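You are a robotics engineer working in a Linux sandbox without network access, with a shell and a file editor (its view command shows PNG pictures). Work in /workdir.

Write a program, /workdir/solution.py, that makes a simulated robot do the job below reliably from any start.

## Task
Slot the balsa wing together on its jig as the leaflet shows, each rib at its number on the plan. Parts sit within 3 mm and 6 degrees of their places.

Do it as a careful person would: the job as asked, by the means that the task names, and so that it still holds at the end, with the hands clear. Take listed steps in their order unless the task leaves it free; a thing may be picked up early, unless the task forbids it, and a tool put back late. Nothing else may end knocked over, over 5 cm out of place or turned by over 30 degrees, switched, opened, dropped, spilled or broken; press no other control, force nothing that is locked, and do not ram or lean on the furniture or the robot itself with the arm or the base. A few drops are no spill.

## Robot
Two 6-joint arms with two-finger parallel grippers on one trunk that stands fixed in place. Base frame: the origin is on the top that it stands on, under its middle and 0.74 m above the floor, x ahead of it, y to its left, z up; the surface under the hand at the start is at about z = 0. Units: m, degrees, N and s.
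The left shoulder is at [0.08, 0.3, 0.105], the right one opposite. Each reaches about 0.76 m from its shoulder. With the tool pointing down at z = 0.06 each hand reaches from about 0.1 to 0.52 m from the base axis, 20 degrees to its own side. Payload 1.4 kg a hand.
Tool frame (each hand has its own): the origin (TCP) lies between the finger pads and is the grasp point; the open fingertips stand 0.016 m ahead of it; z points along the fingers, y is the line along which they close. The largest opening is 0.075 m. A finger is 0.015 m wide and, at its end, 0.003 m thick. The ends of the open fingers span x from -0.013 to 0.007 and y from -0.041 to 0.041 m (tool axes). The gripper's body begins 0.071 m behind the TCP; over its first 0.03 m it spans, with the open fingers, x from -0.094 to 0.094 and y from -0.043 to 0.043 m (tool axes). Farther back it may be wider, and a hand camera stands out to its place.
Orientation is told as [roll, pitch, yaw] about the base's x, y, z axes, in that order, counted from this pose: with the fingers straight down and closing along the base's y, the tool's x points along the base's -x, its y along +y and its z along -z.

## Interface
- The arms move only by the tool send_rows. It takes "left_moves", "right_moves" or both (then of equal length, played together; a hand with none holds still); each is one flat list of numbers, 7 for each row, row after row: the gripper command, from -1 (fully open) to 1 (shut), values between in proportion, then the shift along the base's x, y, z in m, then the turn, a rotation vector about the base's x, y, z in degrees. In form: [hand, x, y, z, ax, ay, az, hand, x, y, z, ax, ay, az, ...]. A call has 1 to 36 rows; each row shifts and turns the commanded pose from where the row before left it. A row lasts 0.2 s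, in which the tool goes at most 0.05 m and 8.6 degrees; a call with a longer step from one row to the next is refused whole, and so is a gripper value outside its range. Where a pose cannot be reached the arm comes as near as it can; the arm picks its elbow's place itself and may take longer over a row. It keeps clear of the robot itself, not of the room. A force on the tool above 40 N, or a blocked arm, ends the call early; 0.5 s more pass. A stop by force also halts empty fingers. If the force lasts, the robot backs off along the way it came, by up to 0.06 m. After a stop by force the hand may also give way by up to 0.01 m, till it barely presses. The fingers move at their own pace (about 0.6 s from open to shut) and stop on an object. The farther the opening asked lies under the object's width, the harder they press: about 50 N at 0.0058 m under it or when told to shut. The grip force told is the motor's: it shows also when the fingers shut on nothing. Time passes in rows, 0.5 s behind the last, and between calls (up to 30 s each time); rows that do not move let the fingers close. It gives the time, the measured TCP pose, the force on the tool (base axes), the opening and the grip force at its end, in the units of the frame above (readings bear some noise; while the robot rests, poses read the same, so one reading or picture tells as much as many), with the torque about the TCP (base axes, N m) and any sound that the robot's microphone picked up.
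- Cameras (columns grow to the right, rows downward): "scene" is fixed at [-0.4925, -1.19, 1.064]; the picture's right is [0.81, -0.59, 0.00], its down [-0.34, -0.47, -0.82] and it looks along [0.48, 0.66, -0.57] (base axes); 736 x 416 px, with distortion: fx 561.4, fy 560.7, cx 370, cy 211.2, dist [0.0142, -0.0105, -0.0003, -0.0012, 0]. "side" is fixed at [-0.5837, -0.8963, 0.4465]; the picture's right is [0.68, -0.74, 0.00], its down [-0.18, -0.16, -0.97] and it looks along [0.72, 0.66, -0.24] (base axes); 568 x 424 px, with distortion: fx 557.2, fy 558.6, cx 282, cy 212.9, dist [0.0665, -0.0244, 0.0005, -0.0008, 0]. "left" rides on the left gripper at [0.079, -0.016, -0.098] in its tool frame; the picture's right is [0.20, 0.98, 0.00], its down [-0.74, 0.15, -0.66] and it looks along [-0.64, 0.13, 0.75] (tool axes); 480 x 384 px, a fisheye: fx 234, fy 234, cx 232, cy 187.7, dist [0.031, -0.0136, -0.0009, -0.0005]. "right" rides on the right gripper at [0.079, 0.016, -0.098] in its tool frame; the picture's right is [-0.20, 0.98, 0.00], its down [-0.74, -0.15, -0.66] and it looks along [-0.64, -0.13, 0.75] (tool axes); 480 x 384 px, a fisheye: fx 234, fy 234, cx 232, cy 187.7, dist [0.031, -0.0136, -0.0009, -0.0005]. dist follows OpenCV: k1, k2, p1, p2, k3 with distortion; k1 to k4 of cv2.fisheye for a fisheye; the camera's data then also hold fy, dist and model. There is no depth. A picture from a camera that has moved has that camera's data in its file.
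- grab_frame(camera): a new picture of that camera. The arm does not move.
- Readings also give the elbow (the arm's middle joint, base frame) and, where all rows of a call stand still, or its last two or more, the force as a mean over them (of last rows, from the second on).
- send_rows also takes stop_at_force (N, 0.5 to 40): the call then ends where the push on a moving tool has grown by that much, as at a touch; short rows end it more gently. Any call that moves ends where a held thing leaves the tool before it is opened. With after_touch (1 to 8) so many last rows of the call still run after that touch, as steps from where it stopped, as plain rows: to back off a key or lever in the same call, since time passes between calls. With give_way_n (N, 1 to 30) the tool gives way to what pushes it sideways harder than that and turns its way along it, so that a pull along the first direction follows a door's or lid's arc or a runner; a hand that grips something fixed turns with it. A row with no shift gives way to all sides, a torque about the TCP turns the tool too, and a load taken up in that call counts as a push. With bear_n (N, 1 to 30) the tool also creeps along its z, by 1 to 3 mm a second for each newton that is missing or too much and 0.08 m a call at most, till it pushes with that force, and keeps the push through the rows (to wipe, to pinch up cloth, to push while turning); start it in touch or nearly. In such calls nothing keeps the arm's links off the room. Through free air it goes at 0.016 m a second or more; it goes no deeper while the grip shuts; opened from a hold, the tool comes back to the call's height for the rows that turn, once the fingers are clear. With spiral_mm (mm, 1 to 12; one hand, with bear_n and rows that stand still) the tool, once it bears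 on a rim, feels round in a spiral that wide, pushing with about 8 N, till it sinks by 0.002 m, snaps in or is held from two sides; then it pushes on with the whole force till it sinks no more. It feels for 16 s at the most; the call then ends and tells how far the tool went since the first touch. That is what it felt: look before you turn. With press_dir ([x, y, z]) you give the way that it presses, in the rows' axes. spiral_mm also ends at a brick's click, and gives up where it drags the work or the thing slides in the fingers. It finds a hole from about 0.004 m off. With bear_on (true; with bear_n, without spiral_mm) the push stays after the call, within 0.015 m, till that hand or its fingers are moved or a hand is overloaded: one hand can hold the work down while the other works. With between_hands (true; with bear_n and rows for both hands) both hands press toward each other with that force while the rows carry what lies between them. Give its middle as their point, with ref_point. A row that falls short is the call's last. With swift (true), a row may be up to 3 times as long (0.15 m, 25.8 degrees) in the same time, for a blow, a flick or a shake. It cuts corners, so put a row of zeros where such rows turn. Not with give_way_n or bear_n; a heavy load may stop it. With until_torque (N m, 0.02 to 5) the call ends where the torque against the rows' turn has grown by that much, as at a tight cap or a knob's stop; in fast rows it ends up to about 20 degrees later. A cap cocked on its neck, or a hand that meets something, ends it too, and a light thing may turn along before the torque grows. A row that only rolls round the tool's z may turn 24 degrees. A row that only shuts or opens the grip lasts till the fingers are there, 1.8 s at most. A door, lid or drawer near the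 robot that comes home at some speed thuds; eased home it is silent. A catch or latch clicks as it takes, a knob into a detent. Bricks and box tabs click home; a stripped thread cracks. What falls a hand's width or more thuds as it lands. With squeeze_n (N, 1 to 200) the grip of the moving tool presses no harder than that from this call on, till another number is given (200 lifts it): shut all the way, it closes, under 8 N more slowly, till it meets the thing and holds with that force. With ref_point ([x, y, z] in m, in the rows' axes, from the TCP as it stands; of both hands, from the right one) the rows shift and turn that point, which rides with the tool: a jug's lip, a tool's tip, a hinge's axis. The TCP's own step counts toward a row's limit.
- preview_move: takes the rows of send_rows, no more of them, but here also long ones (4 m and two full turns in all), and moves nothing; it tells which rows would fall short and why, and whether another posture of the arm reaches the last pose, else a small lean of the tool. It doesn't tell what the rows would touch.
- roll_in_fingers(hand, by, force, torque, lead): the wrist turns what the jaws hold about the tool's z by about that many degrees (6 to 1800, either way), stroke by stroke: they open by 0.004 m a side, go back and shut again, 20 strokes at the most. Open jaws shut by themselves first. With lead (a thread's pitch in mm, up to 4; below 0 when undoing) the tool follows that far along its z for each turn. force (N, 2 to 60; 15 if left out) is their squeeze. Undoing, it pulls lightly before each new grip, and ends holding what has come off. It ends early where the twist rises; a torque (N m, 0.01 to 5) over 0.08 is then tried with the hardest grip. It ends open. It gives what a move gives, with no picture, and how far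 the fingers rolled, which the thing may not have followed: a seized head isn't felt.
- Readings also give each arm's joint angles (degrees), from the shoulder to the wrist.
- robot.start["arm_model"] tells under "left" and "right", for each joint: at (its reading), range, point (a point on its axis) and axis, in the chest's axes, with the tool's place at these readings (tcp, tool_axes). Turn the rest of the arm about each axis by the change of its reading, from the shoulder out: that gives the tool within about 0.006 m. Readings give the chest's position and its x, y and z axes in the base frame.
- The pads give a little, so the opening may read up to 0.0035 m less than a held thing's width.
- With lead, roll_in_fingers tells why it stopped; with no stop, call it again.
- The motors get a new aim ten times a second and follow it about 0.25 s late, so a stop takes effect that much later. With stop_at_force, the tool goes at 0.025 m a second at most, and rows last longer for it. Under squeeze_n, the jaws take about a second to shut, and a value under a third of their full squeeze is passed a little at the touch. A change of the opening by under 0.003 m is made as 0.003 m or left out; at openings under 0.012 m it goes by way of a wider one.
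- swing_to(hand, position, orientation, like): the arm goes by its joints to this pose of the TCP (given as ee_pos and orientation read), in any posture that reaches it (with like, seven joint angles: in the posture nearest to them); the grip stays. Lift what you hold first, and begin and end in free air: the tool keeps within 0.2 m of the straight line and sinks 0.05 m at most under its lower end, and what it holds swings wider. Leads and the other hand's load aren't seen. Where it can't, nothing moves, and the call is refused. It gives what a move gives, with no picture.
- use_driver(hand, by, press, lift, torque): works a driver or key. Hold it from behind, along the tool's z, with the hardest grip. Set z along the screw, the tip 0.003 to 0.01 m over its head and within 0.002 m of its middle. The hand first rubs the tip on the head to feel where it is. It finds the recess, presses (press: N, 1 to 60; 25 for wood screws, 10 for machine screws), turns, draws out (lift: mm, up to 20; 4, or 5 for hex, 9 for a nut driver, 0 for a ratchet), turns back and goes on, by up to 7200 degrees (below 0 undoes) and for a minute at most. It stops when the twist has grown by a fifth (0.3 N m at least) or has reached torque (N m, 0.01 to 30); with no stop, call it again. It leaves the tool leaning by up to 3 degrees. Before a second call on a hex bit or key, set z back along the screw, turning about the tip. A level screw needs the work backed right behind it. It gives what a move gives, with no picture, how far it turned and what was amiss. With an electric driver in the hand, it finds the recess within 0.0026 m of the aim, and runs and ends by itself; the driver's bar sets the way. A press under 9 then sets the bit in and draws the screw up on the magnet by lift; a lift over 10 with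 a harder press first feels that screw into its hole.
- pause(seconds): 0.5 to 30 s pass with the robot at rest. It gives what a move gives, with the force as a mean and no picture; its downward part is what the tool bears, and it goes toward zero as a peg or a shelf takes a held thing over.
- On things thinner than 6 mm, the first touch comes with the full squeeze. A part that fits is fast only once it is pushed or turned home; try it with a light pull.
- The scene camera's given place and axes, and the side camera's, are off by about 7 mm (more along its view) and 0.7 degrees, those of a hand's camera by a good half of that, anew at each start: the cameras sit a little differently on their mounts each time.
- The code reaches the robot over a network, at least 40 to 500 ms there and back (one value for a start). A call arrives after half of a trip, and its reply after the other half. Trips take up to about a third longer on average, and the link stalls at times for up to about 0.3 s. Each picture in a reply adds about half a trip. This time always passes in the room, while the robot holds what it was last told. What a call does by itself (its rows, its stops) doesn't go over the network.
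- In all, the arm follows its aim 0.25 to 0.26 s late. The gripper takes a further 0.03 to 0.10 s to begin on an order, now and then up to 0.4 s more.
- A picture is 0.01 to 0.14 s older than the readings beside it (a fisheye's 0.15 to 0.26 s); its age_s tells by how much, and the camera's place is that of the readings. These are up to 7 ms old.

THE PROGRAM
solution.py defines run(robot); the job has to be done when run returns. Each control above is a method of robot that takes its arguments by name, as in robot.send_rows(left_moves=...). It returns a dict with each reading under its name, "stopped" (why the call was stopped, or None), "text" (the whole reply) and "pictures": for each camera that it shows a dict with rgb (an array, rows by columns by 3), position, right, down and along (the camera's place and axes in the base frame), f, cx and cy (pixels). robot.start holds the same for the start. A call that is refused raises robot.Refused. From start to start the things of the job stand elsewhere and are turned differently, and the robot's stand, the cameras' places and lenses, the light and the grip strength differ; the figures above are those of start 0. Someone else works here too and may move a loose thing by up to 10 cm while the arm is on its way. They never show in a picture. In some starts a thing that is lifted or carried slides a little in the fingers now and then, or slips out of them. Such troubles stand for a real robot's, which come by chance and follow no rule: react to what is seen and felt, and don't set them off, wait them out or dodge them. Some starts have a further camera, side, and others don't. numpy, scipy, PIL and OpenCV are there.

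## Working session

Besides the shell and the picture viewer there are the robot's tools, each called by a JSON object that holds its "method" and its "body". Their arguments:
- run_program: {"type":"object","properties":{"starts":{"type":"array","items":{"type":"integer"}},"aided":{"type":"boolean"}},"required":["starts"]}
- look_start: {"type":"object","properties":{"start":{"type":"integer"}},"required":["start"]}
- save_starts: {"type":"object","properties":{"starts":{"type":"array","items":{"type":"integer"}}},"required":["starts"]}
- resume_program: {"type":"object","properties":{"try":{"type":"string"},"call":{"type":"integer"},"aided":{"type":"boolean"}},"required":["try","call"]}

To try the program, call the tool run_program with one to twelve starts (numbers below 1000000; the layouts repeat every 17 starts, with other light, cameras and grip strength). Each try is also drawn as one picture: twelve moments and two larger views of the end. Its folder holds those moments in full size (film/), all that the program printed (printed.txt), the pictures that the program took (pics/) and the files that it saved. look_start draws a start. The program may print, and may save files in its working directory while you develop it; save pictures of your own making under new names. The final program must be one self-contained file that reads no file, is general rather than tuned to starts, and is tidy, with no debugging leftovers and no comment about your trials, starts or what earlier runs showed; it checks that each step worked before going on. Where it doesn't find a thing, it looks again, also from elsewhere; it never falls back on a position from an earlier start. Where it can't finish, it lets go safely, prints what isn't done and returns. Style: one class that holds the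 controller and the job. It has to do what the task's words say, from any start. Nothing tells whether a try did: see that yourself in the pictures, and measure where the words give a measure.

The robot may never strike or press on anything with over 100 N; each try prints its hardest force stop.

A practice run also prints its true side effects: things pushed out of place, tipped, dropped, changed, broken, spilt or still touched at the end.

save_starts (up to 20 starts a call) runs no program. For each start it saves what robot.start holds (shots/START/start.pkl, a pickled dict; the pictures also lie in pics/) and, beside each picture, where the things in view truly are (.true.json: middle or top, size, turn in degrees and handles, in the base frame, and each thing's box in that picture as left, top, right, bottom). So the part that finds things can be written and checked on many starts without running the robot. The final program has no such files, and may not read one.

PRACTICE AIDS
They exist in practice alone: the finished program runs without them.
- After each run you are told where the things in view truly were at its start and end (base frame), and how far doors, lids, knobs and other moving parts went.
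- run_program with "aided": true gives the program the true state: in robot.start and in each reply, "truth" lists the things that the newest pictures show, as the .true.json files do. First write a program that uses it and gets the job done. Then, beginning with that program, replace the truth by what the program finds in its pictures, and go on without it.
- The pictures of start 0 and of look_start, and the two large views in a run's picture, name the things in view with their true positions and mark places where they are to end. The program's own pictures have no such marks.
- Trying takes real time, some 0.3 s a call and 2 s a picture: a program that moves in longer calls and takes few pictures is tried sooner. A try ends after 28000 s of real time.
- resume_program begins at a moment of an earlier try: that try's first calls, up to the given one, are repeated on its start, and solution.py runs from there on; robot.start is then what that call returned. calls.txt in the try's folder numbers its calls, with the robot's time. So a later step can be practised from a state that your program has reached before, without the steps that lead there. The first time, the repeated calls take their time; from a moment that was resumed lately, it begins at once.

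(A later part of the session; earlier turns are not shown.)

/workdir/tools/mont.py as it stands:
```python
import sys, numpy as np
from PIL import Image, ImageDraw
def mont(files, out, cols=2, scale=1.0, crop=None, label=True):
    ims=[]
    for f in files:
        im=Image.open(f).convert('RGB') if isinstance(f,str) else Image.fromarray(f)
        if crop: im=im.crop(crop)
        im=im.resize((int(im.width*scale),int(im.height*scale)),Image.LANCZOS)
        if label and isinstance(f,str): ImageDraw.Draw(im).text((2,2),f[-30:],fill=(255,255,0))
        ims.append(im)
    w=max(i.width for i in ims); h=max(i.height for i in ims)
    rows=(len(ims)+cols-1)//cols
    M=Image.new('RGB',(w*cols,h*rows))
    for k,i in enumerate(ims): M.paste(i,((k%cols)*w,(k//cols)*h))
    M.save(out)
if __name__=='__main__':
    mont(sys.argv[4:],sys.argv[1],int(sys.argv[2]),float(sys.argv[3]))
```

View /workdir/v/a.png

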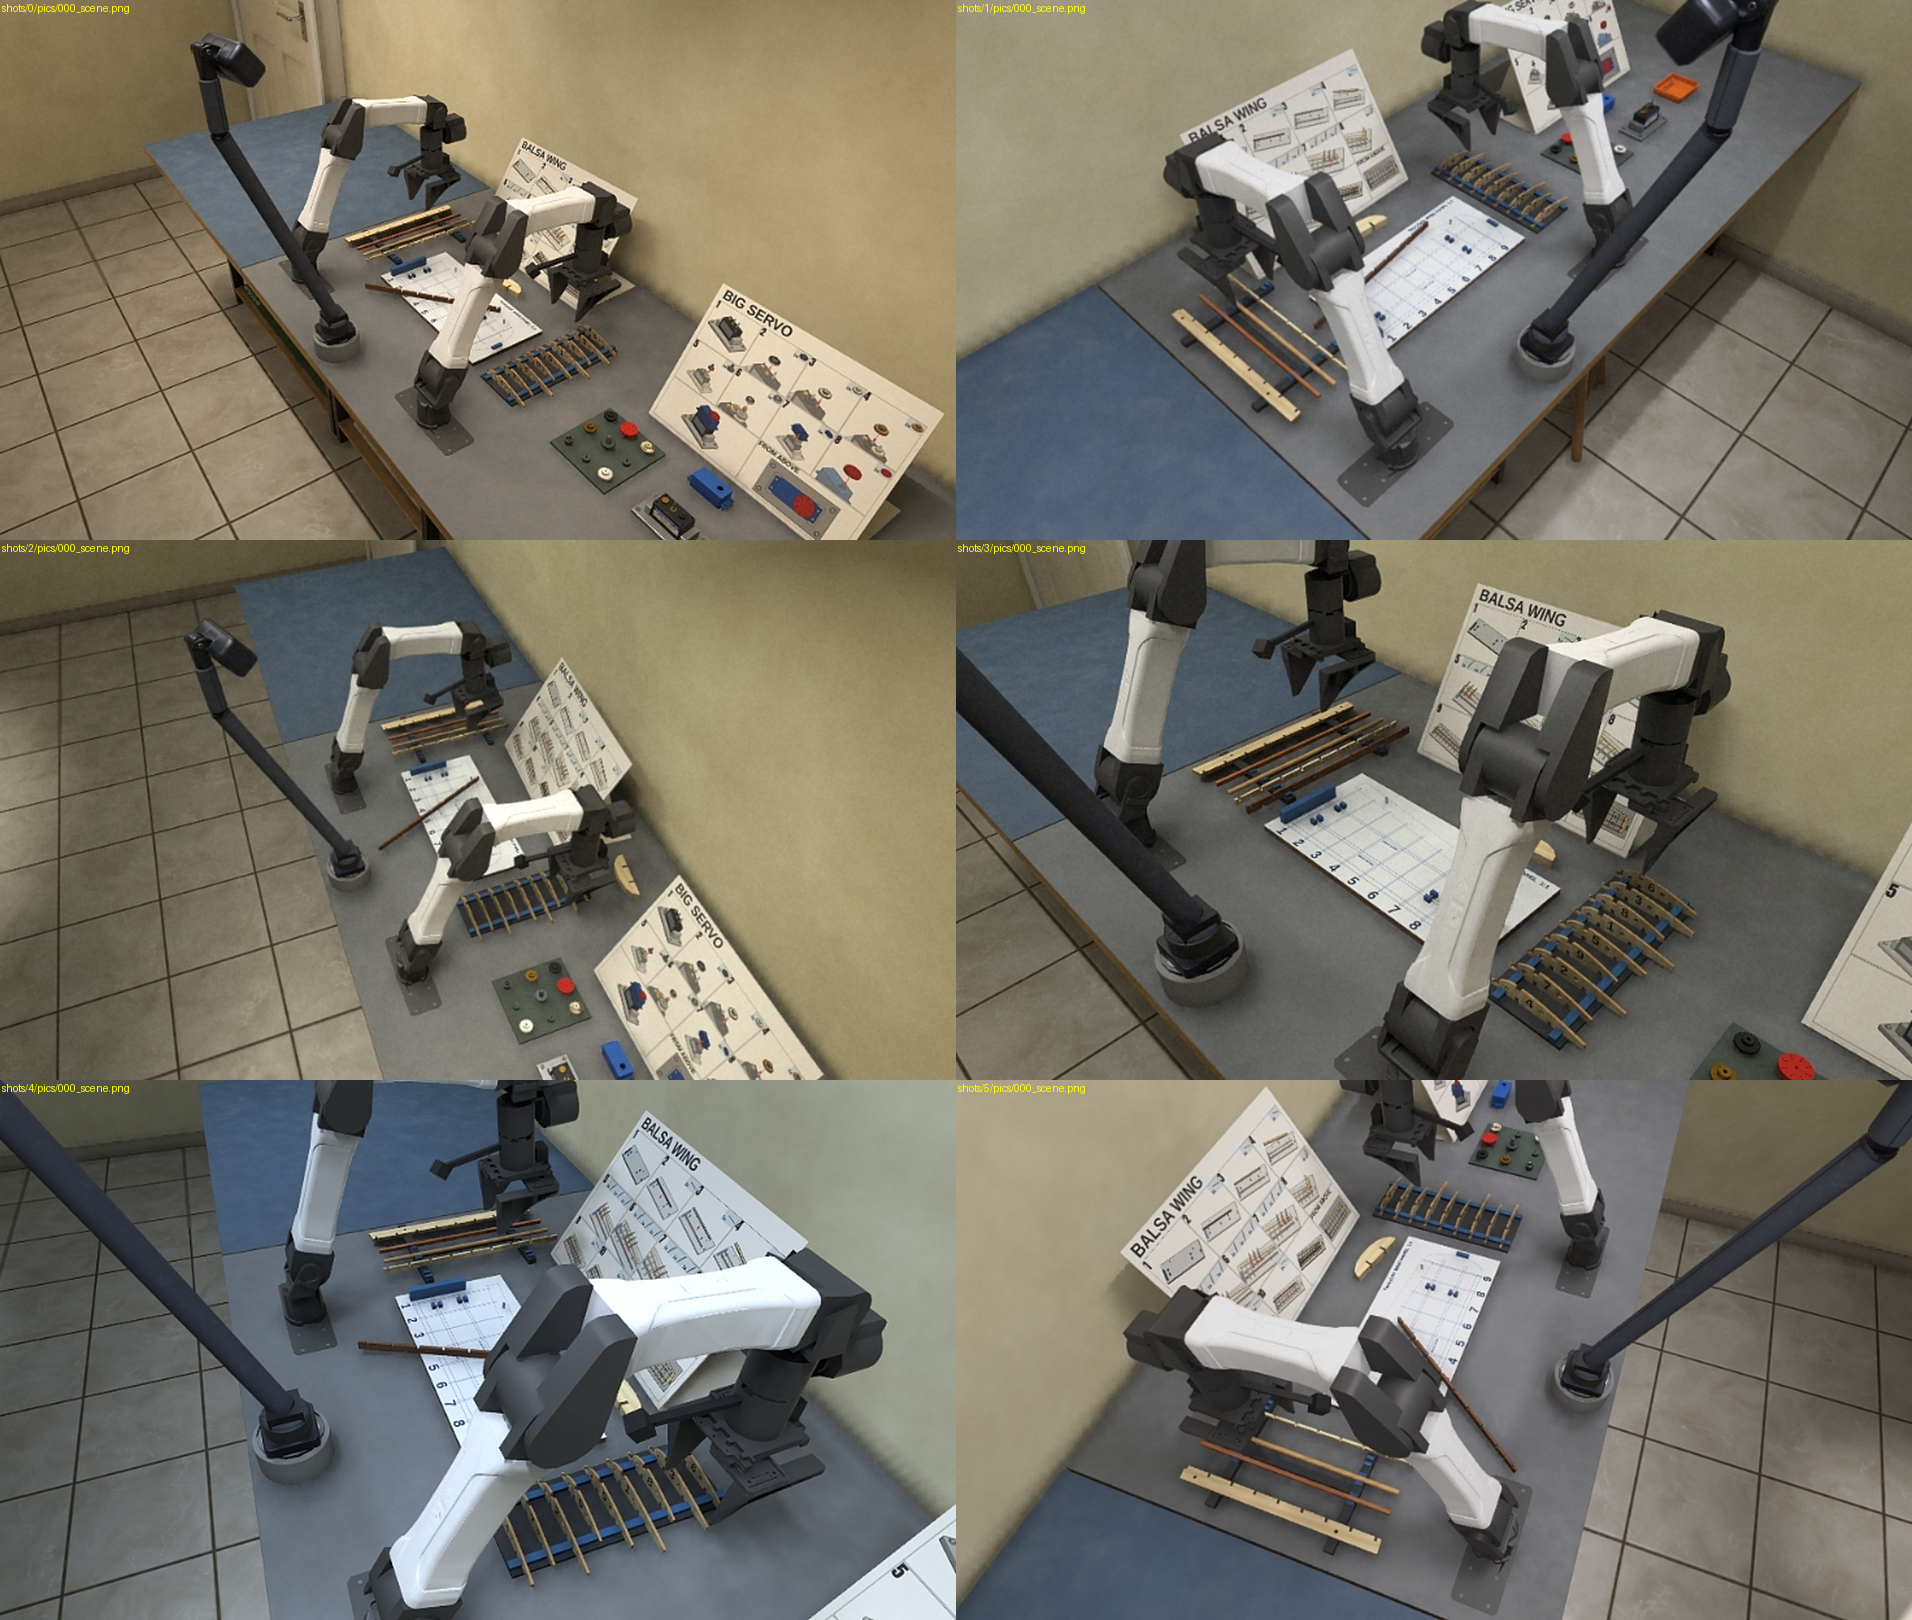

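```bash
cd /workdir; python3 - <<'E'
import json,pickle,glob
for s in range(17):
    T={}
    for f in glob.glob(f'/workdir/shots/{s}/pics/*.true.json'):
        for x in json.load(open(f))['things']: T[x['name']]=x
    d=pickle.load(open(f'/workdir/shots/{s}/start.pkl','rb'))
    print('---',s,d['left_ee_pos'],d['right_ee_pos'],{c:(p['position'].tolist(),p['f']) for c,p in d['pictures'].items() if c in('scene','side')}, d['pictures']['left']['f'],d['pictures']['left']['cx'],d['pictures']['left']['dist'])
    print('   ribs',[(n.split()[1],T[n]['centre'][:2],T[n]['yaw']) for n in T if 'rib' in n][:9])
    for n,x in T.items():
        if 'rib' not in n: print('  ',x['name'],x['centre'],x['yaw'],x['tilt'],x['foot_top_z'],end=';')
    print()
E
python3 tools/mont.py v/a.png 2 1.3 shots/{6,7,8,9,10,11}/pics/000_scene.png; python3 tools/mont.py v/b.png 2 1.3 shots/{12,13,14,15,16}/pics/000_scene.png
```

```text
--- 0 [0.3991, 0.297, 0.1211] [0.3995, -0.2968, 0.1307] {'scene': ([-0.4925, -1.19, 1.064], 561.4), 'side': ([-0.5837, -0.8963, 0.4465], 557.2)} 234.0 232.0 [ 0.031  -0.0136 -0.0009 -0.0005]
   ribs [('one', [0.388, -0.329], 180.0), ('two', [0.289, -0.326], -180.0), ('three', [0.454, -0.324], 180.0), ('four', [0.223, -0.322], -180.0), ('five', [0.355, -0.32], -180.0), ('six', [0.487, -0.317], -180.0), ('seven', [0.256, -0.315], -180.0), ('eight', [0.421, -0.313], -180.0), ('nine', [0.322, -0.311], -180.0)]
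   main spar [0.261, 0.022, 0.019] 129.0 0 [0.012, 0.026];   rear spar [0.381, 0.254, 0.018] 0.0 0 [0.012, 0.023];   trailing edge strip [0.38, 0.372, 0.016] 6.0 0 [0.012, 0.019];   leading edge dowel [0.383, 0.286, 0.016] 0.0 0 [0.012, 0.02];   top spar [0.383, 0.32, 0.016] 0.0 0 [0.012, 0.02];   wing tip block [0.452, -0.018, 0.008] 9.0 0 [0.0, 0.016];   black gear [0.343, -0.51, 0.019] -90.0 0 [0.014, 0.023];
--- 1 [0.3991, 0.2962, 0.1302] [0.3993, -0.2967, 0.1307] {'scene': ([-0.3922, 0.7183, 1.0085], 561.4), 'side': ([-0.6716, 1.359, 0.4792], 557.2)} 234.0 232.0 [ 0.031  -0.0136 -0.0009 -0.0005]
   ribs [('one', [0.388, -0.329], 180.0), ('two', [0.289, -0.326], -180.0), ('three', [0.454, -0.324], 180.0), ('four', [0.223, -0.322], -180.0), ('five', [0.355, -0.32], -180.0), ('six', [0.487, -0.317], -180.0), ('seven', [0.256, -0.315], -180.0), ('eight', [0.421, -0.313], -180.0), ('nine', [0.322, -0.311], -180.0)]
   main spar [0.357, 0.058, 0.019] -82.0 0 [0.012, 0.026];   rear spar [0.381, 0.254, 0.018] 0.0 0 [0.012, 0.023];   trailing edge strip [0.38, 0.372, 0.016] 6.0 0 [0.012, 0.019];   leading edge dowel [0.383, 0.286, 0.016] 0.0 0 [0.012, 0.02];   top spar [0.383, 0.32, 0.016] 0.0 0 [0.012, 0.02];   wing tip block [0.476, -0.012, 0.008] -5.0 0 [0.0, 0.016];   black gear [0.343, -0.51, 0.019] -90.0 0 [0.014, 0.023];
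--- 2 [0.3972, 0.2967, 0.1319] [0.3996, -0.2966, 0.1305] {'scene': ([-0.0946, -1.1089, 1.3771], 561.4), 'side': ([-0.1652, -1.0693, 0.6487], 557.2)} 234.0 232.0 [ 0.031  -0.0136 -0.0009 -0.0005]
   ribs [('one', [0.388, -0.229], 180.0), ('two', [0.289, -0.226], -180.0), ('three', [0.454, -0.224], 180.0), ('four', [0.223, -0.222], -180.0), ('five', [0.355, -0.22], -180.0), ('six', [0.487, -0.217], -180.0), ('seven', [0.256, -0.215], -180.0), ('eight', [0.421, -0.213], -180.0), ('nine', [0.322, -0.211], -180.0)]
   main spar [0.24, 0.111, 0.019] -156.0 0 [0.012, 0.026];   rear spar [0.381, 0.354, 0.018] 0.0 0 [0.012, 0.023];   trailing edge strip [0.38, 0.472, 0.016] 6.0 0 [0.012, 0.019];   leading edge dowel [0.383, 0.386, 0.016] 0.0 0 [0.012, 0.02];   top spar [0.383, 0.42, 0.016] 0.0 0 [0.012, 0.02];   wing tip block [0.6, -0.244, 0.008] 171.0 0 [0.0, 0.016];   black gear [0.343, -0.41, 0.019] -90.0 0 [0.014, 0.023];
--- 3 [0.3998, 0.297, 0.1176] [0.3994, -0.2967, 0.1306] {'scene': ([-0.2291, -0.5939, 0.6715], 548.3), 'side': ([-1.2955, 2.2405, 0.6886], 557.2)} 234.0 232.0 [ 0.031  -0.0136 -0.0009 -0.0005]
   ribs [('one', [0.388, -0.329], 180.0), ('two', [0.289, -0.326], -180.0), ('three', [0.454, -0.324], 180.0), ('four', [0.223, -0.322], -180.0), ('five', [0.355, -0.32], -180.0), ('six', [0.487, -0.317], -180.0), ('seven', [0.256, -0.315], -180.0), ('eight', [0.421, -0.313], -180.0), ('nine', [0.322, -0.311], -180.0)]
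   main spar [0.381, 0.222, 0.019] 0.0 0 [0.012, 0.026];   rear spar [0.381, 0.254, 0.018] 0.0 0 [0.012, 0.023];   trailing edge strip [0.38, 0.372, 0.016] 6.0 0 [0.012, 0.019];   leading edge dowel [0.383, 0.286, 0.016] 0.0 0 [0.012, 0.02];   top spar [0.383, 0.32, 0.016] 0.0 0 [0.012, 0.02];   wing tip block [0.452, -0.12, 0.008] 4.0 0 [0.0, 0.016];   black gear [0.343, -0.51, 0.019] -90.0 0 [0.014, 0.023];
--- 4 [0.397, 0.297, 0.1314] [0.3997, -0.2969, 0.1306] {'scene': ([0.0321, -0.6067, 0.711], 497.0), 'side': ([-0.4835, -0.8712, 0.4795], 557.2)} 234.0 232.0 [ 0.031  -0.0136 -0.0009 -0.0005]
   ribs [('one', [0.388, -0.229], 180.0), ('two', [0.289, -0.226], -180.0), ('three', [0.454, -0.224], 180.0), ('four', [0.223, -0.222], -180.0), ('five', [0.355, -0.22], -180.0), ('six', [0.487, -0.217], -180.0), ('seven', [0.256, -0.215], -180.0), ('eight', [0.421, -0.213], -180.0), ('nine', [0.322, -0.211], -180.0)]
   main spar [0.278, 0.097, 0.019] 154.0 0 [0.012, 0.026];   rear spar [0.381, 0.354, 0.018] 0.0 0 [0.012, 0.023];   trailing edge strip [0.38, 0.472, 0.016] 6.0 0 [0.012, 0.019];   leading edge dowel [0.383, 0.386, 0.016] 0.0 0 [0.012, 0.02];   top spar [0.383, 0.42, 0.016] 0.0 0 [0.012, 0.02];   wing tip block [0.469, -0.053, 0.008] -3.0 0 [0.0, 0.016];   black gear [0.343, -0.41, 0.019] -90.0 0 [0.014, 0.023];
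--- 5 [0.3993, 0.2961, 0.1246] [0.3999, -0.297, 0.1307] {'scene': ([0.0506, 0.5594, 0.8996], 452.9), 'side': ([-0.5413, 0.9481, 0.514], 557.2)} 234.0 232.0 [ 0.031  -0.0136 -0.0009 -0.0005]
   ribs [('one', [0.388, -0.329], 180.0), ('two', [0.289, -0.326], -180.0), ('three', [0.454, -0.324], 180.0), ('four', [0.223, -0.322], -180.0), ('five', [0.355, -0.32], -180.0), ('six', [0.487, -0.317], -180.0), ('seven', [0.256, -0.315], -180.0), ('eight', [0.421, -0.313], -180.0), ('nine', [0.322, -0.311], -180.0)]
   main spar [0.201, 0.088, 0.018] -35.0 5 [0.0, 0.036];   rear spar [0.383, 0.239, 0.018] 1.0 0 [0.012, 0.023];   trailing edge strip [0.38, 0.372, 0.016] 6.0 0 [0.012, 0.019];   leading edge dowel [0.383, 0.286, 0.016] 0.0 0 [0.012, 0.02];   top spar [0.383, 0.32, 0.016] 0.0 0 [0.012, 0.02];   wing tip block [0.456, -0.147, 0.008] -14.0 0 [0.0, 0.016];   black gear [0.343, -0.51, 0.019] -90.0 0 [0.014, 0.023];
--- 6 [0.3993, 0.2966, 0.1307] [0.399, -0.2967, 0.1307] {'scene': ([-0.6637, -0.8943, 1.1423], 561.4), 'side': ([-0.1942, -1.0446, 0.4393], 557.2)} 234.0 232.0 [ 0.031  -0.0136 -0.0009 -0.0005]
   ribs [('one', [0.388, -0.229], 180.0), ('two', [0.289, -0.226], -180.0), ('three', [0.454, -0.224], 180.0), ('four', [0.223, -0.222], -180.0), ('five', [0.355, -0.22], -180.0), ('six', [0.487, -0.217], -180.0), ('seven', [0.256, -0.215], -180.0), ('eight', [0.421, -0.213], -180.0), ('nine', [0.322, -0.211], -180.0)]
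   main spar [0.321, 0.02, 0.019] 125.0 0 [0.012, 0.026];   rear spar [0.381, 0.354, 0.018] 0.0 0 [0.012, 0.023];   trailing edge strip [0.38, 0.472, 0.016] 6.0 0 [0.012, 0.019];   leading edge dowel [0.383, 0.386, 0.016] 0.0 0 [0.012, 0.02];   top spar [0.383, 0.42, 0.016] 0.0 0 [0.012, 0.02];   wing tip block [0.477, 0.021, 0.008] 4.0 0 [0.0, 0.016];   black gear [0.343, -0.41, 0.019] -90.0 0 [0.014, 0.023];
--- 7 [0.3996, 0.2964, 0.132] [0.3993, -0.2968, 0.131] {'scene': ([0.4936, 0.8776, 1.1687], 549.8), 'side': ([-0.0657, -1.0976, 0.3853], 557.2)} 234.0 232.0 [ 0.031  -0.0136 -0.0009 -0.0005]
   ribs [('one', [0.388, -0.229], 180.0), ('two', [0.289, -0.226], -180.0), ('three', [0.454, -0.224], 180.0), ('four', [0.223, -0.222], -180.0), ('five', [0.355, -0.22], -180.0), ('six', [0.487, -0.217], -180.0), ('seven', [0.256, -0.215], -180.0), ('eight', [0.421, -0.213], -180.0), ('nine', [0.322, -0.211], -180.0)]
   main spar [0.296, 0.096, 0.019] 118.0 0 [0.012, 0.026];   rear spar [0.381, 0.354, 0.018] 0.0 0 [0.012, 0.023];   trailing edge strip [0.38, 0.472, 0.016] 6.0 0 [0.012, 0.019];   leading edge dowel [0.383, 0.386, 0.016] 0.0 0 [0.012, 0.02];   top spar [0.383, 0.42, 0.016] 0.0 0 [0.012, 0.02];   wing tip block [0.465, 0.028, 0.008] 3.0 0 [0.0, 0.016];   black gear [0.343, -0.41, 0.019] -90.0 0 [0.014, 0.023];
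--- 8 [0.3995, 0.2968, 0.1302] [0.3993, -0.2968, 0.1308] {'scene': ([-0.0949, 0.6838, 1.1989], 561.4), 'side': ([-0.5448, -0.8456, 0.6573], 557.2)} 234.0 232.0 [ 0.031  -0.0136 -0.0009 -0.0005]
   ribs [('one', [0.388, -0.329], 180.0), ('two', [0.289, -0.326], -180.0), ('three', [0.454, -0.324], 180.0), ('four', [0.223, -0.322], -180.0), ('five', [0.355, -0.32], -180.0), ('six', [0.487, -0.317], -180.0), ('seven', [0.256, -0.315], -180.0), ('eight', [0.421, -0.313], -180.0), ('nine', [0.322, -0.311], -180.0)]
   main spar [0.233, 0.01, 0.019] -19.0 0 [0.012, 0.026];   rear spar [0.381, 0.254, 0.018] 0.0 0 [0.012, 0.023];   trailing edge strip [0.38, 0.372, 0.016] 6.0 0 [0.012, 0.019];   leading edge dowel [0.383, 0.286, 0.016] 0.0 0 [0.012, 0.02];   top spar [0.383, 0.32, 0.016] 0.0 0 [0.012, 0.02];   wing tip block [0.454, 0.023, 0.008] -11.0 0 [0.0, 0.016];   black gear [0.343, -0.51, 0.019] -90.0 0 [0.014, 0.023];
--- 9 [0.3996, 0.2968, 0.1256] [0.3996, -0.297, 0.1307] {'scene': ([-0.2376, -1.0896, 1.2311], 561.4), 'side': ([0.162, -1.1205, 0.4721], 557.2)} 234.0 232.0 [ 0.031  -0.0136 -0.0009 -0.0005]
   ribs [('one', [0.388, -0.229], 180.0), ('two', [0.289, -0.226], -180.0), ('three', [0.454, -0.224], 180.0), ('four', [0.223, -0.222], -180.0), ('five', [0.355, -0.22], -180.0), ('six', [0.487, -0.217], -180.0), ('seven', [0.256, -0.215], -180.0), ('eight', [0.421, -0.213], -180.0), ('nine', [0.322, -0.211], -180.0)]
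   main spar [0.292, 0.214, 0.019] 13.0 0 [0.012, 0.026];   rear spar [0.381, 0.354, 0.018] 0.0 0 [0.012, 0.023];   trailing edge strip [0.38, 0.472, 0.016] 6.0 0 [0.012, 0.019];   leading edge dowel [0.383, 0.386, 0.016] 0.0 0 [0.012, 0.02];   top spar [0.383, 0.42, 0.016] 0.0 0 [0.012, 0.02];   wing tip block [0.454, 0.011, 0.008] 0.0 0 [0.0, 0.016];   black gear [0.343, -0.41, 0.019] -90.0 0 [0.014, 0.023];
--- 10 [0.3994, 0.2962, 0.1303] [0.3992, -0.2963, 0.1307] {'scene': ([-0.6042, -0.7189, 1.4059], 561.4), 'side': ([-0.3841, -0.4893, 0.5704], 557.2)} 234.0 232.0 [ 0.031  -0.0136 -0.0009 -0.0005]
   ribs [('one', [0.388, -0.329], 180.0), ('two', [0.289, -0.326], -180.0), ('three', [0.454, -0.324], 180.0), ('four', [0.223, -0.322], -180.0), ('five', [0.355, -0.32], -180.0), ('six', [0.487, -0.317], -180.0), ('seven', [0.256, -0.315], -180.0), ('eight', [0.421, -0.313], -180.0), ('nine', [0.322, -0.311], -180.0)]
   main spar [0.287, -0.032, 0.019] -78.0 0 [0.012, 0.026];   rear spar [0.381, 0.254, 0.018] 0.0 0 [0.012, 0.023];   trailing edge strip [0.38, 0.372, 0.016] 6.0 0 [0.012, 0.019];   leading edge dowel [0.383, 0.286, 0.016] 0.0 0 [0.012, 0.02];   top spar [0.383, 0.32, 0.016] 0.0 0 [0.012, 0.02];   wing tip block [0.598, -0.3, 0.008] -89.0 0 [0.0, 0.016];   black gear [0.343, -0.51, 0.019] -90.0 0 [0.014, 0.023];
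--- 11 [0.3994, 0.2964, 0.1357] [0.3995, -0.2969, 0.1308] {'scene': ([0.0021, -0.5196, 0.8893], 436.0), 'side': ([-0.6533, 1.3595, 0.5303], 557.2)} 234.0 232.0 [ 0.031  -0.0136 -0.0009 -0.0005]
   ribs [('one', [0.388, -0.329], 180.0), ('two', [0.289, -0.326], -180.0), ('three', [0.454, -0.324], 180.0), ('four', [0.223, -0.322], -180.0), ('five', [0.355, -0.32], -180.0), ('six', [0.487, -0.317], -180.0), ('seven', [0.256, -0.315], -180.0), ('eight', [0.421, -0.313], -180.0), ('nine', [0.322, -0.311], -180.0)]
   main spar [0.381, 0.222, 0.019] 0.0 0 [0.012, 0.026];   rear spar [0.381, 0.254, 0.018] 0.0 0 [0.012, 0.023];   trailing edge strip [0.38, 0.372, 0.016] 6.0 0 [0.012, 0.019];   leading edge dowel [0.383, 0.286, 0.016] 0.0 0 [0.012, 0.02];   top spar [0.383, 0.32, 0.016] 0.0 0 [0.012, 0.02];   wing tip block [0.451, -0.07, 0.008] 160.0 0 [0.0, 0.016];   black gear [0.343, -0.51, 0.019] -90.0 0 [0.014, 0.023];
--- 12 [0.3993, 0.2967, 0.1335] [0.3996, -0.2964, 0.1305] {'scene': ([-0.147, -0.4798, 0.8455], 467.1), 'side': ([-0.8105, 1.2533, 0.4711], 557.2)} 234.0 232.0 [ 0.031  -0.0136 -0.0009 -0.0005]
   ribs [('one', [0.388, -0.329], 180.0), ('two', [0.289, -0.326], -180.0), ('three', [0.454, -0.324], 180.0), ('four', [0.223, -0.322], -180.0), ('five', [0.355, -0.32], -180.0), ('six', [0.487, -0.317], -180.0), ('seven', [0.256, -0.315], -180.0), ('eight', [0.421, -0.313], -180.0), ('nine', [0.322, -0.311], -180.0)]
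   main spar [0.381, 0.222, 0.019] 0.0 0 [0.012, 0.026];   rear spar [0.381, 0.254, 0.018] 0.0 0 [0.012, 0.023];   trailing edge strip [0.38, 0.372, 0.016] 6.0 0 [0.012, 0.019];   leading edge dowel [0.383, 0.286, 0.016] 0.0 0 [0.012, 0.02];   top spar [0.383, 0.32, 0.016] 0.0 0 [0.012, 0.02];   wing tip block [0.459, -0.022, 0.008] -6.0 0 [0.0, 0.016];   black gear [0.343, -0.51, 0.019] -90.0 0 [0.014, 0.023];
--- 13 [0.3995, 0.2962, 0.1109] [0.3999, -0.2971, 0.1306] {'scene': ([-0.4874, -0.925, 1.2575], 561.4), 'side': ([0.2045, -0.7901, 0.3531], 494.3)} 234.0 232.0 [ 0.031  -0.0136 -0.0009 -0.0005]
   ribs [('one', [0.388, -0.229], 180.0), ('two', [0.289, -0.226], -180.0), ('three', [0.454, -0.224], 180.0), ('four', [0.223, -0.222], -180.0), ('five', [0.355, -0.22], -180.0), ('six', [0.487, -0.217], -180.0), ('seven', [0.256, -0.215], -180.0), ('eight', [0.421, -0.213], -180.0), ('nine', [0.322, -0.211], -180.0)]
   main spar [0.327, 0.186, 0.019] -159.0 0 [0.012, 0.026];   rear spar [0.381, 0.354, 0.018] 0.0 0 [0.012, 0.023];   trailing edge strip [0.38, 0.472, 0.016] 6.0 0 [0.012, 0.019];   leading edge dowel [0.383, 0.386, 0.016] 0.0 0 [0.012, 0.02];   top spar [0.383, 0.42, 0.016] 0.0 0 [0.012, 0.02];   wing tip block [0.458, 0.028, 0.008] -171.0 0 [0.0, 0.016];   black gear [0.343, -0.41, 0.019] -90.0 0 [0.014, 0.023];
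--- 14 [0.3988, 0.2966, 0.1307] [0.3997, -0.2963, 0.1308] {'scene': ([-0.2747, -0.9204, 1.3826], 561.4), 'side': ([0.0988, -0.7519, 0.4548], 513.4)} 234.0 232.0 [ 0.031  -0.0136 -0.0009 -0.0005]
   ribs [('one', [0.388, -0.229], 180.0), ('two', [0.289, -0.226], -180.0), ('three', [0.454, -0.224], 180.0), ('four', [0.223, -0.222], -180.0), ('five', [0.355, -0.22], -180.0), ('six', [0.487, -0.217], -180.0), ('seven', [0.256, -0.215], -180.0), ('eight', [0.421, -0.213], -180.0), ('nine', [0.322, -0.211], -180.0)]
   main spar [0.327, 0.177, 0.019] 8.0 0 [0.012, 0.026];   rear spar [0.381, 0.354, 0.018] 0.0 0 [0.012, 0.023];   trailing edge strip [0.38, 0.472, 0.016] 6.0 0 [0.012, 0.019];   leading edge dowel [0.383, 0.386, 0.016] 0.0 0 [0.012, 0.02];   top spar [0.383, 0.42, 0.016] 0.0 0 [0.012, 0.02];   wing tip block [0.465, -0.001, 0.008] 18.0 0 [0.0, 0.016];   black gear [0.343, -0.41, 0.019] -90.0 0 [0.014, 0.023];
--- 15 [0.3993, 0.2968, 0.1301] [0.3991, -0.2968, 0.1305] {'scene': ([-0.0254, 0.5667, 0.9284], 388.8), 'side': ([-0.2067, -1.0244, 0.5008], 557.2)} 234.0 232.0 [ 0.031  -0.0136 -0.0009 -0.0005]
   ribs [('one', [0.388, -0.229], 180.0), ('two', [0.289, -0.226], -180.0), ('three', [0.454, -0.224], 180.0), ('four', [0.223, -0.222], -180.0), ('five', [0.355, -0.22], -180.0), ('six', [0.487, -0.217], -180.0), ('seven', [0.256, -0.215], -180.0), ('eight', [0.421, -0.213], -180.0), ('nine', [0.322, -0.211], -180.0)]
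   main spar [0.381, 0.322, 0.019] 0.0 0 [0.012, 0.026];   rear spar [0.381, 0.354, 0.018] 0.0 0 [0.012, 0.023];   trailing edge strip [0.38, 0.472, 0.016] 6.0 0 [0.012, 0.019];   leading edge dowel [0.383, 0.386, 0.016] 0.0 0 [0.012, 0.02];   top spar [0.383, 0.42, 0.016] 0.0 0 [0.012, 0.02];   wing tip block [0.456, -0.052, 0.008] 2.0 0 [0.0, 0.016];   black gear [0.343, -0.41, 0.019] -90.0 0 [0.014, 0.023];
--- 16 [0.3999, 0.2965, 0.1303] [0.3999, -0.2973, 0.1305] {'scene': ([-0.2763, 0.6364, 0.7063], 467.6), 'side': ([-0.2444, -1.0217, 0.4386], 557.2)} 234.0 232.0 [ 0.031  -0.0136 -0.0009 -0.0005]
   ribs [('one', [0.388, -0.229], 180.0), ('two', [0.289, -0.226], -180.0), ('three', [0.454, -0.224], 180.0), ('four', [0.223, -0.222], -180.0), ('five', [0.355, -0.22], -180.0), ('six', [0.487, -0.217], -180.0), ('seven', [0.256, -0.215], -180.0), ('eight', [0.421, -0.213], -180.0), ('nine', [0.322, -0.211], -180.0)]
   main spar [0.244, 0.065, 0.019] -131.0 0 [0.012, 0.026];   rear spar [0.384, 0.341, 0.018] 1.0 0 [0.012, 0.023];   trailing edge strip [0.38, 0.472, 0.016] 6.0 0 [0.012, 0.019];   leading edge dowel [0.383, 0.386, 0.016] 0.0 0 [0.012, 0.02];   top spar [0.383, 0.42, 0.016] 0.0 0 [0.012, 0.02];   wing tip block [0.428, -0.057, 0.008] 179.0 0 [0.0, 0.016];   black gear [0.343, -0.41, 0.019] -90.0 0 [0.014, 0.023];
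```

View /workdir/v/a.png

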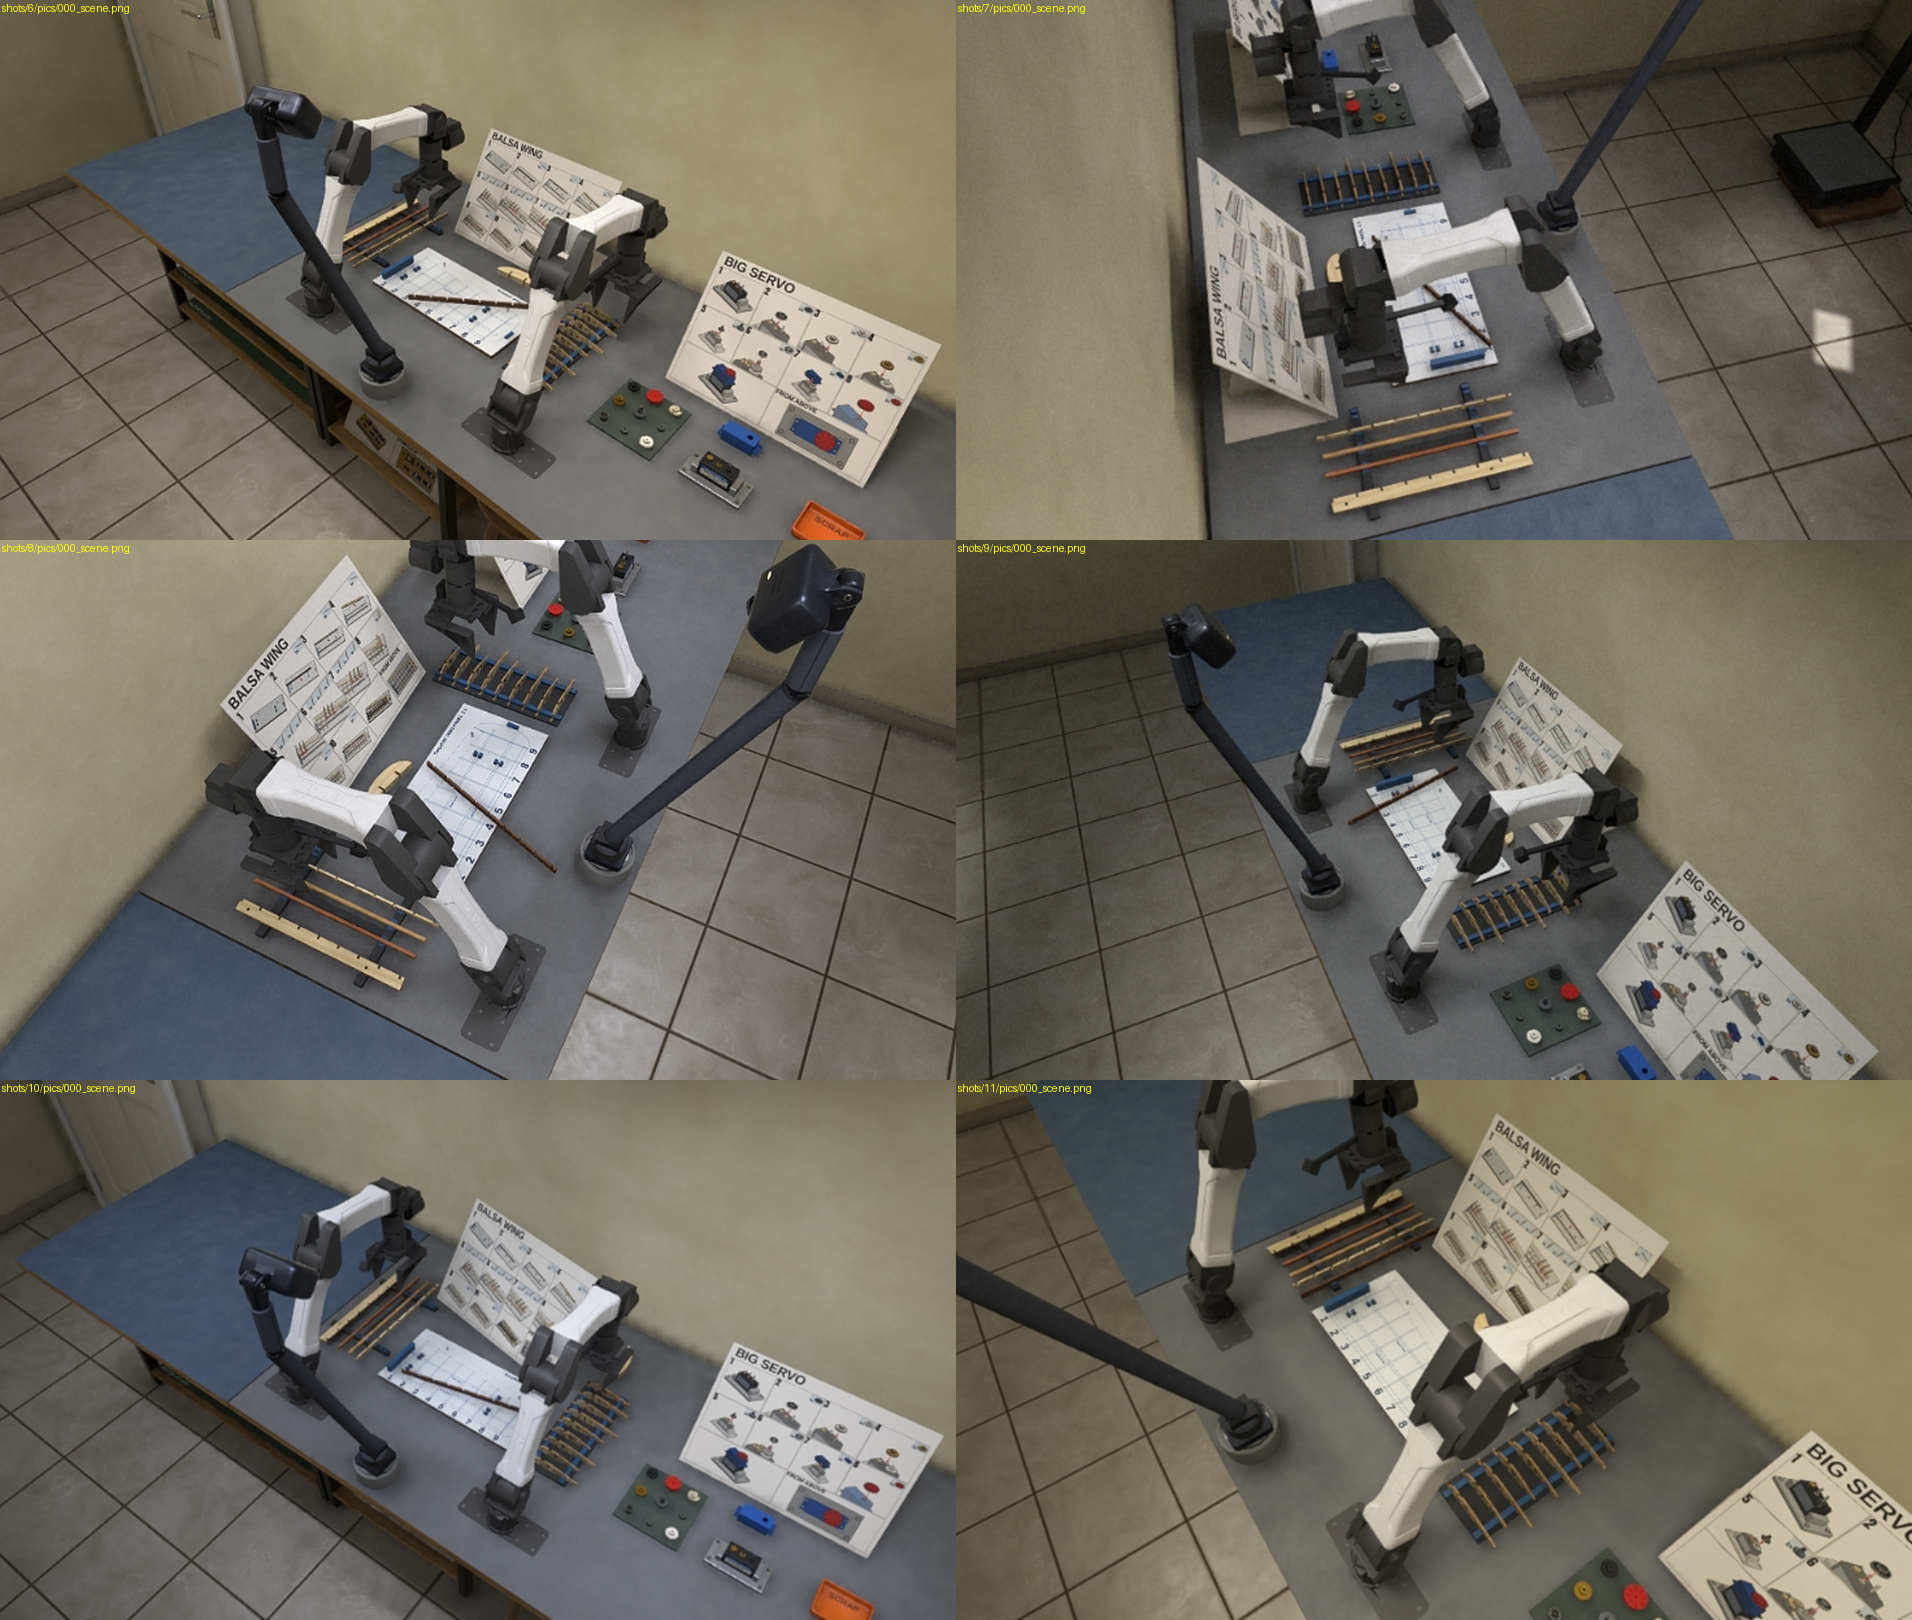

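View /workdir/v/b.png

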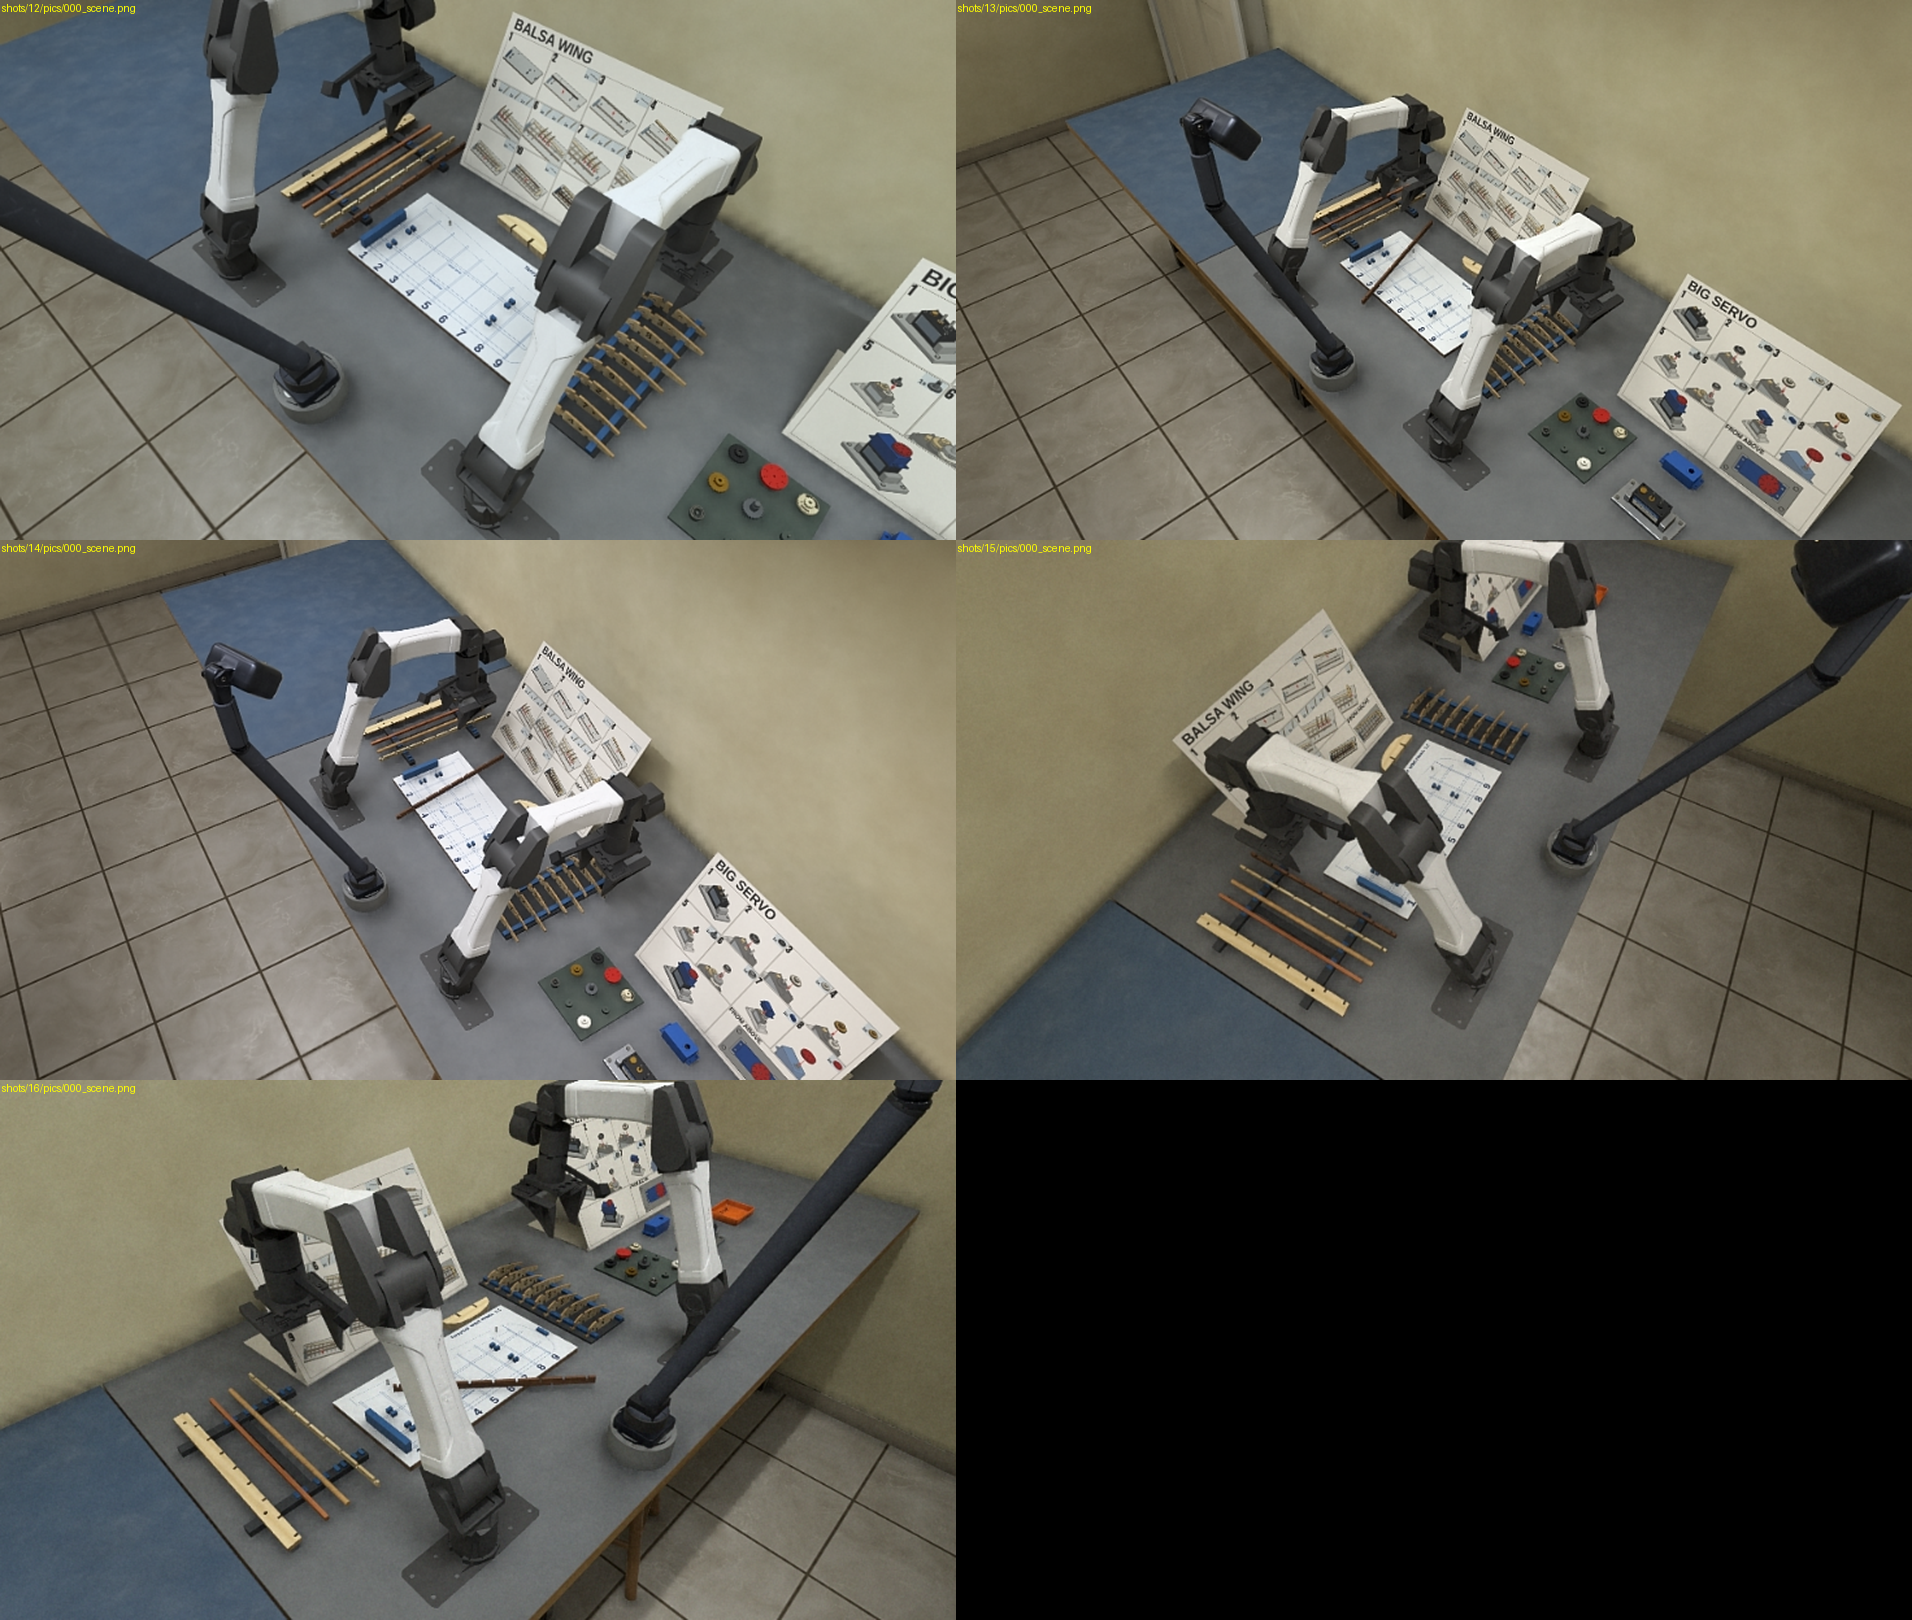

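```bash
cd /workdir; cat > solution.py <<'E'
import numpy as np, pickle, time, os, sys
from scipy.spatial.transform import Rotation as Rot
R0=np.diag([-1.,1,-1])
def rpy(r,p,y): return Rot.from_euler('xyz',[r,p,y],degrees=True).as_matrix()@R0
class C:
    def __init__(s,robot):
        s.r=robot; s.last=robot.start; s.log=[('start',robot.start)]
        s.cmd={h:(np.array(s.last[h+'_ee_pos']),rpy(*s.last[h+'_orientation'])) for h in('left','right')}
        s.g={'left':-1,'right':-1}
    def go(s,h,p,e,v=0.03,w=7,extra=2):
        p0,Ra=s.cmd[h]; R=rpy(*e); d=np.array(p)-p0; rv=Rot.from_matrix(R@Ra.T).as_rotvec(degrees=True)
        n=int(max(1,np.ceil(np.linalg.norm(d)/v),np.ceil(np.linalg.norm(rv)/w)))
        rows=[s.g[h],*(d/n),*(rv/n)]*n+[s.g[h],0,0,0,0,0,0]*extra
        t=time.time()
        s.last=s.r.send_rows(**{h+'_moves':[float(x) for x in rows]})
        s.cmd[h]=(np.array(p,float),R)
        print('go',h,p,e,'->',s.last[h+'_ee_pos'],s.last[h+'_orientation'],s.last[h+'_contact_force'],s.last[h+'_joint angles'],s.last['stopped'],list(s.last['pictures']),s.last['time_s'],round(time.time()-t,2))
        s.log.append(('go',s.last))
    def pic(s,c):
        t=time.time()
        r=s.r.grab_frame(camera=c); s.log.append(('pic',r)); print('pic',c,round(time.time()-t,2),r.get('time_s')); return r
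def run(robot):
    print(os.getcwd(),os.listdir('.'),sys.path,os.cpu_count(),[x for x in dir(robot) if x[0]!='_'])
    c=C(robot)
    c.go('right',[0.35,-0.25,0.16],[0,0,0]); print(c.last['text'])
    r=c.pic('right'); print(r['text']); print({k:v for k,v in r.items() if k not in('pictures','text')})
    c.go('right',[0.33,-0.1,0.18],[0,0,0]); c.pic('right')
    c.go('right',[0.33,0.0,0.18],[0,0,0]); c.pic('right')
    c.go('right',[0.40,0.0,0.26],[0,-45,0]); c.pic('right')
    for y in (0.12,0.04,-0.04,-0.12):
        c.go('right',[0.46,y,0.17],[0,-40,0]); c.pic('right')
    for y in (-0.12,-0.04,0.04,0.12):
        c.go('right',[0.5,y,0.25],[0,-40,0]); c.pic('right')
    c.pic('scene')
    c.go('right',[0.35,0.1,0.2],[0,0,0])
    for y in (0.1,0.0,-0.1,-0.17):
        c.go('right',[0.35,y,0.07],[0,0,0]); c.pic('right')
    for x in (0.24,0.32,0.4,0.48):
        c.go('right',[x,-0.32,0.07],[0,0,0]); c.pic('right')
    for x in (0.55,0.45,0.35,0.27):
        c.go('left',[x,0.3,0.07],[0,0,0]); c.pic('left')
    pickle.dump(c.log,open('log.pkl','wb'))
E
```

```text
(no output)
```

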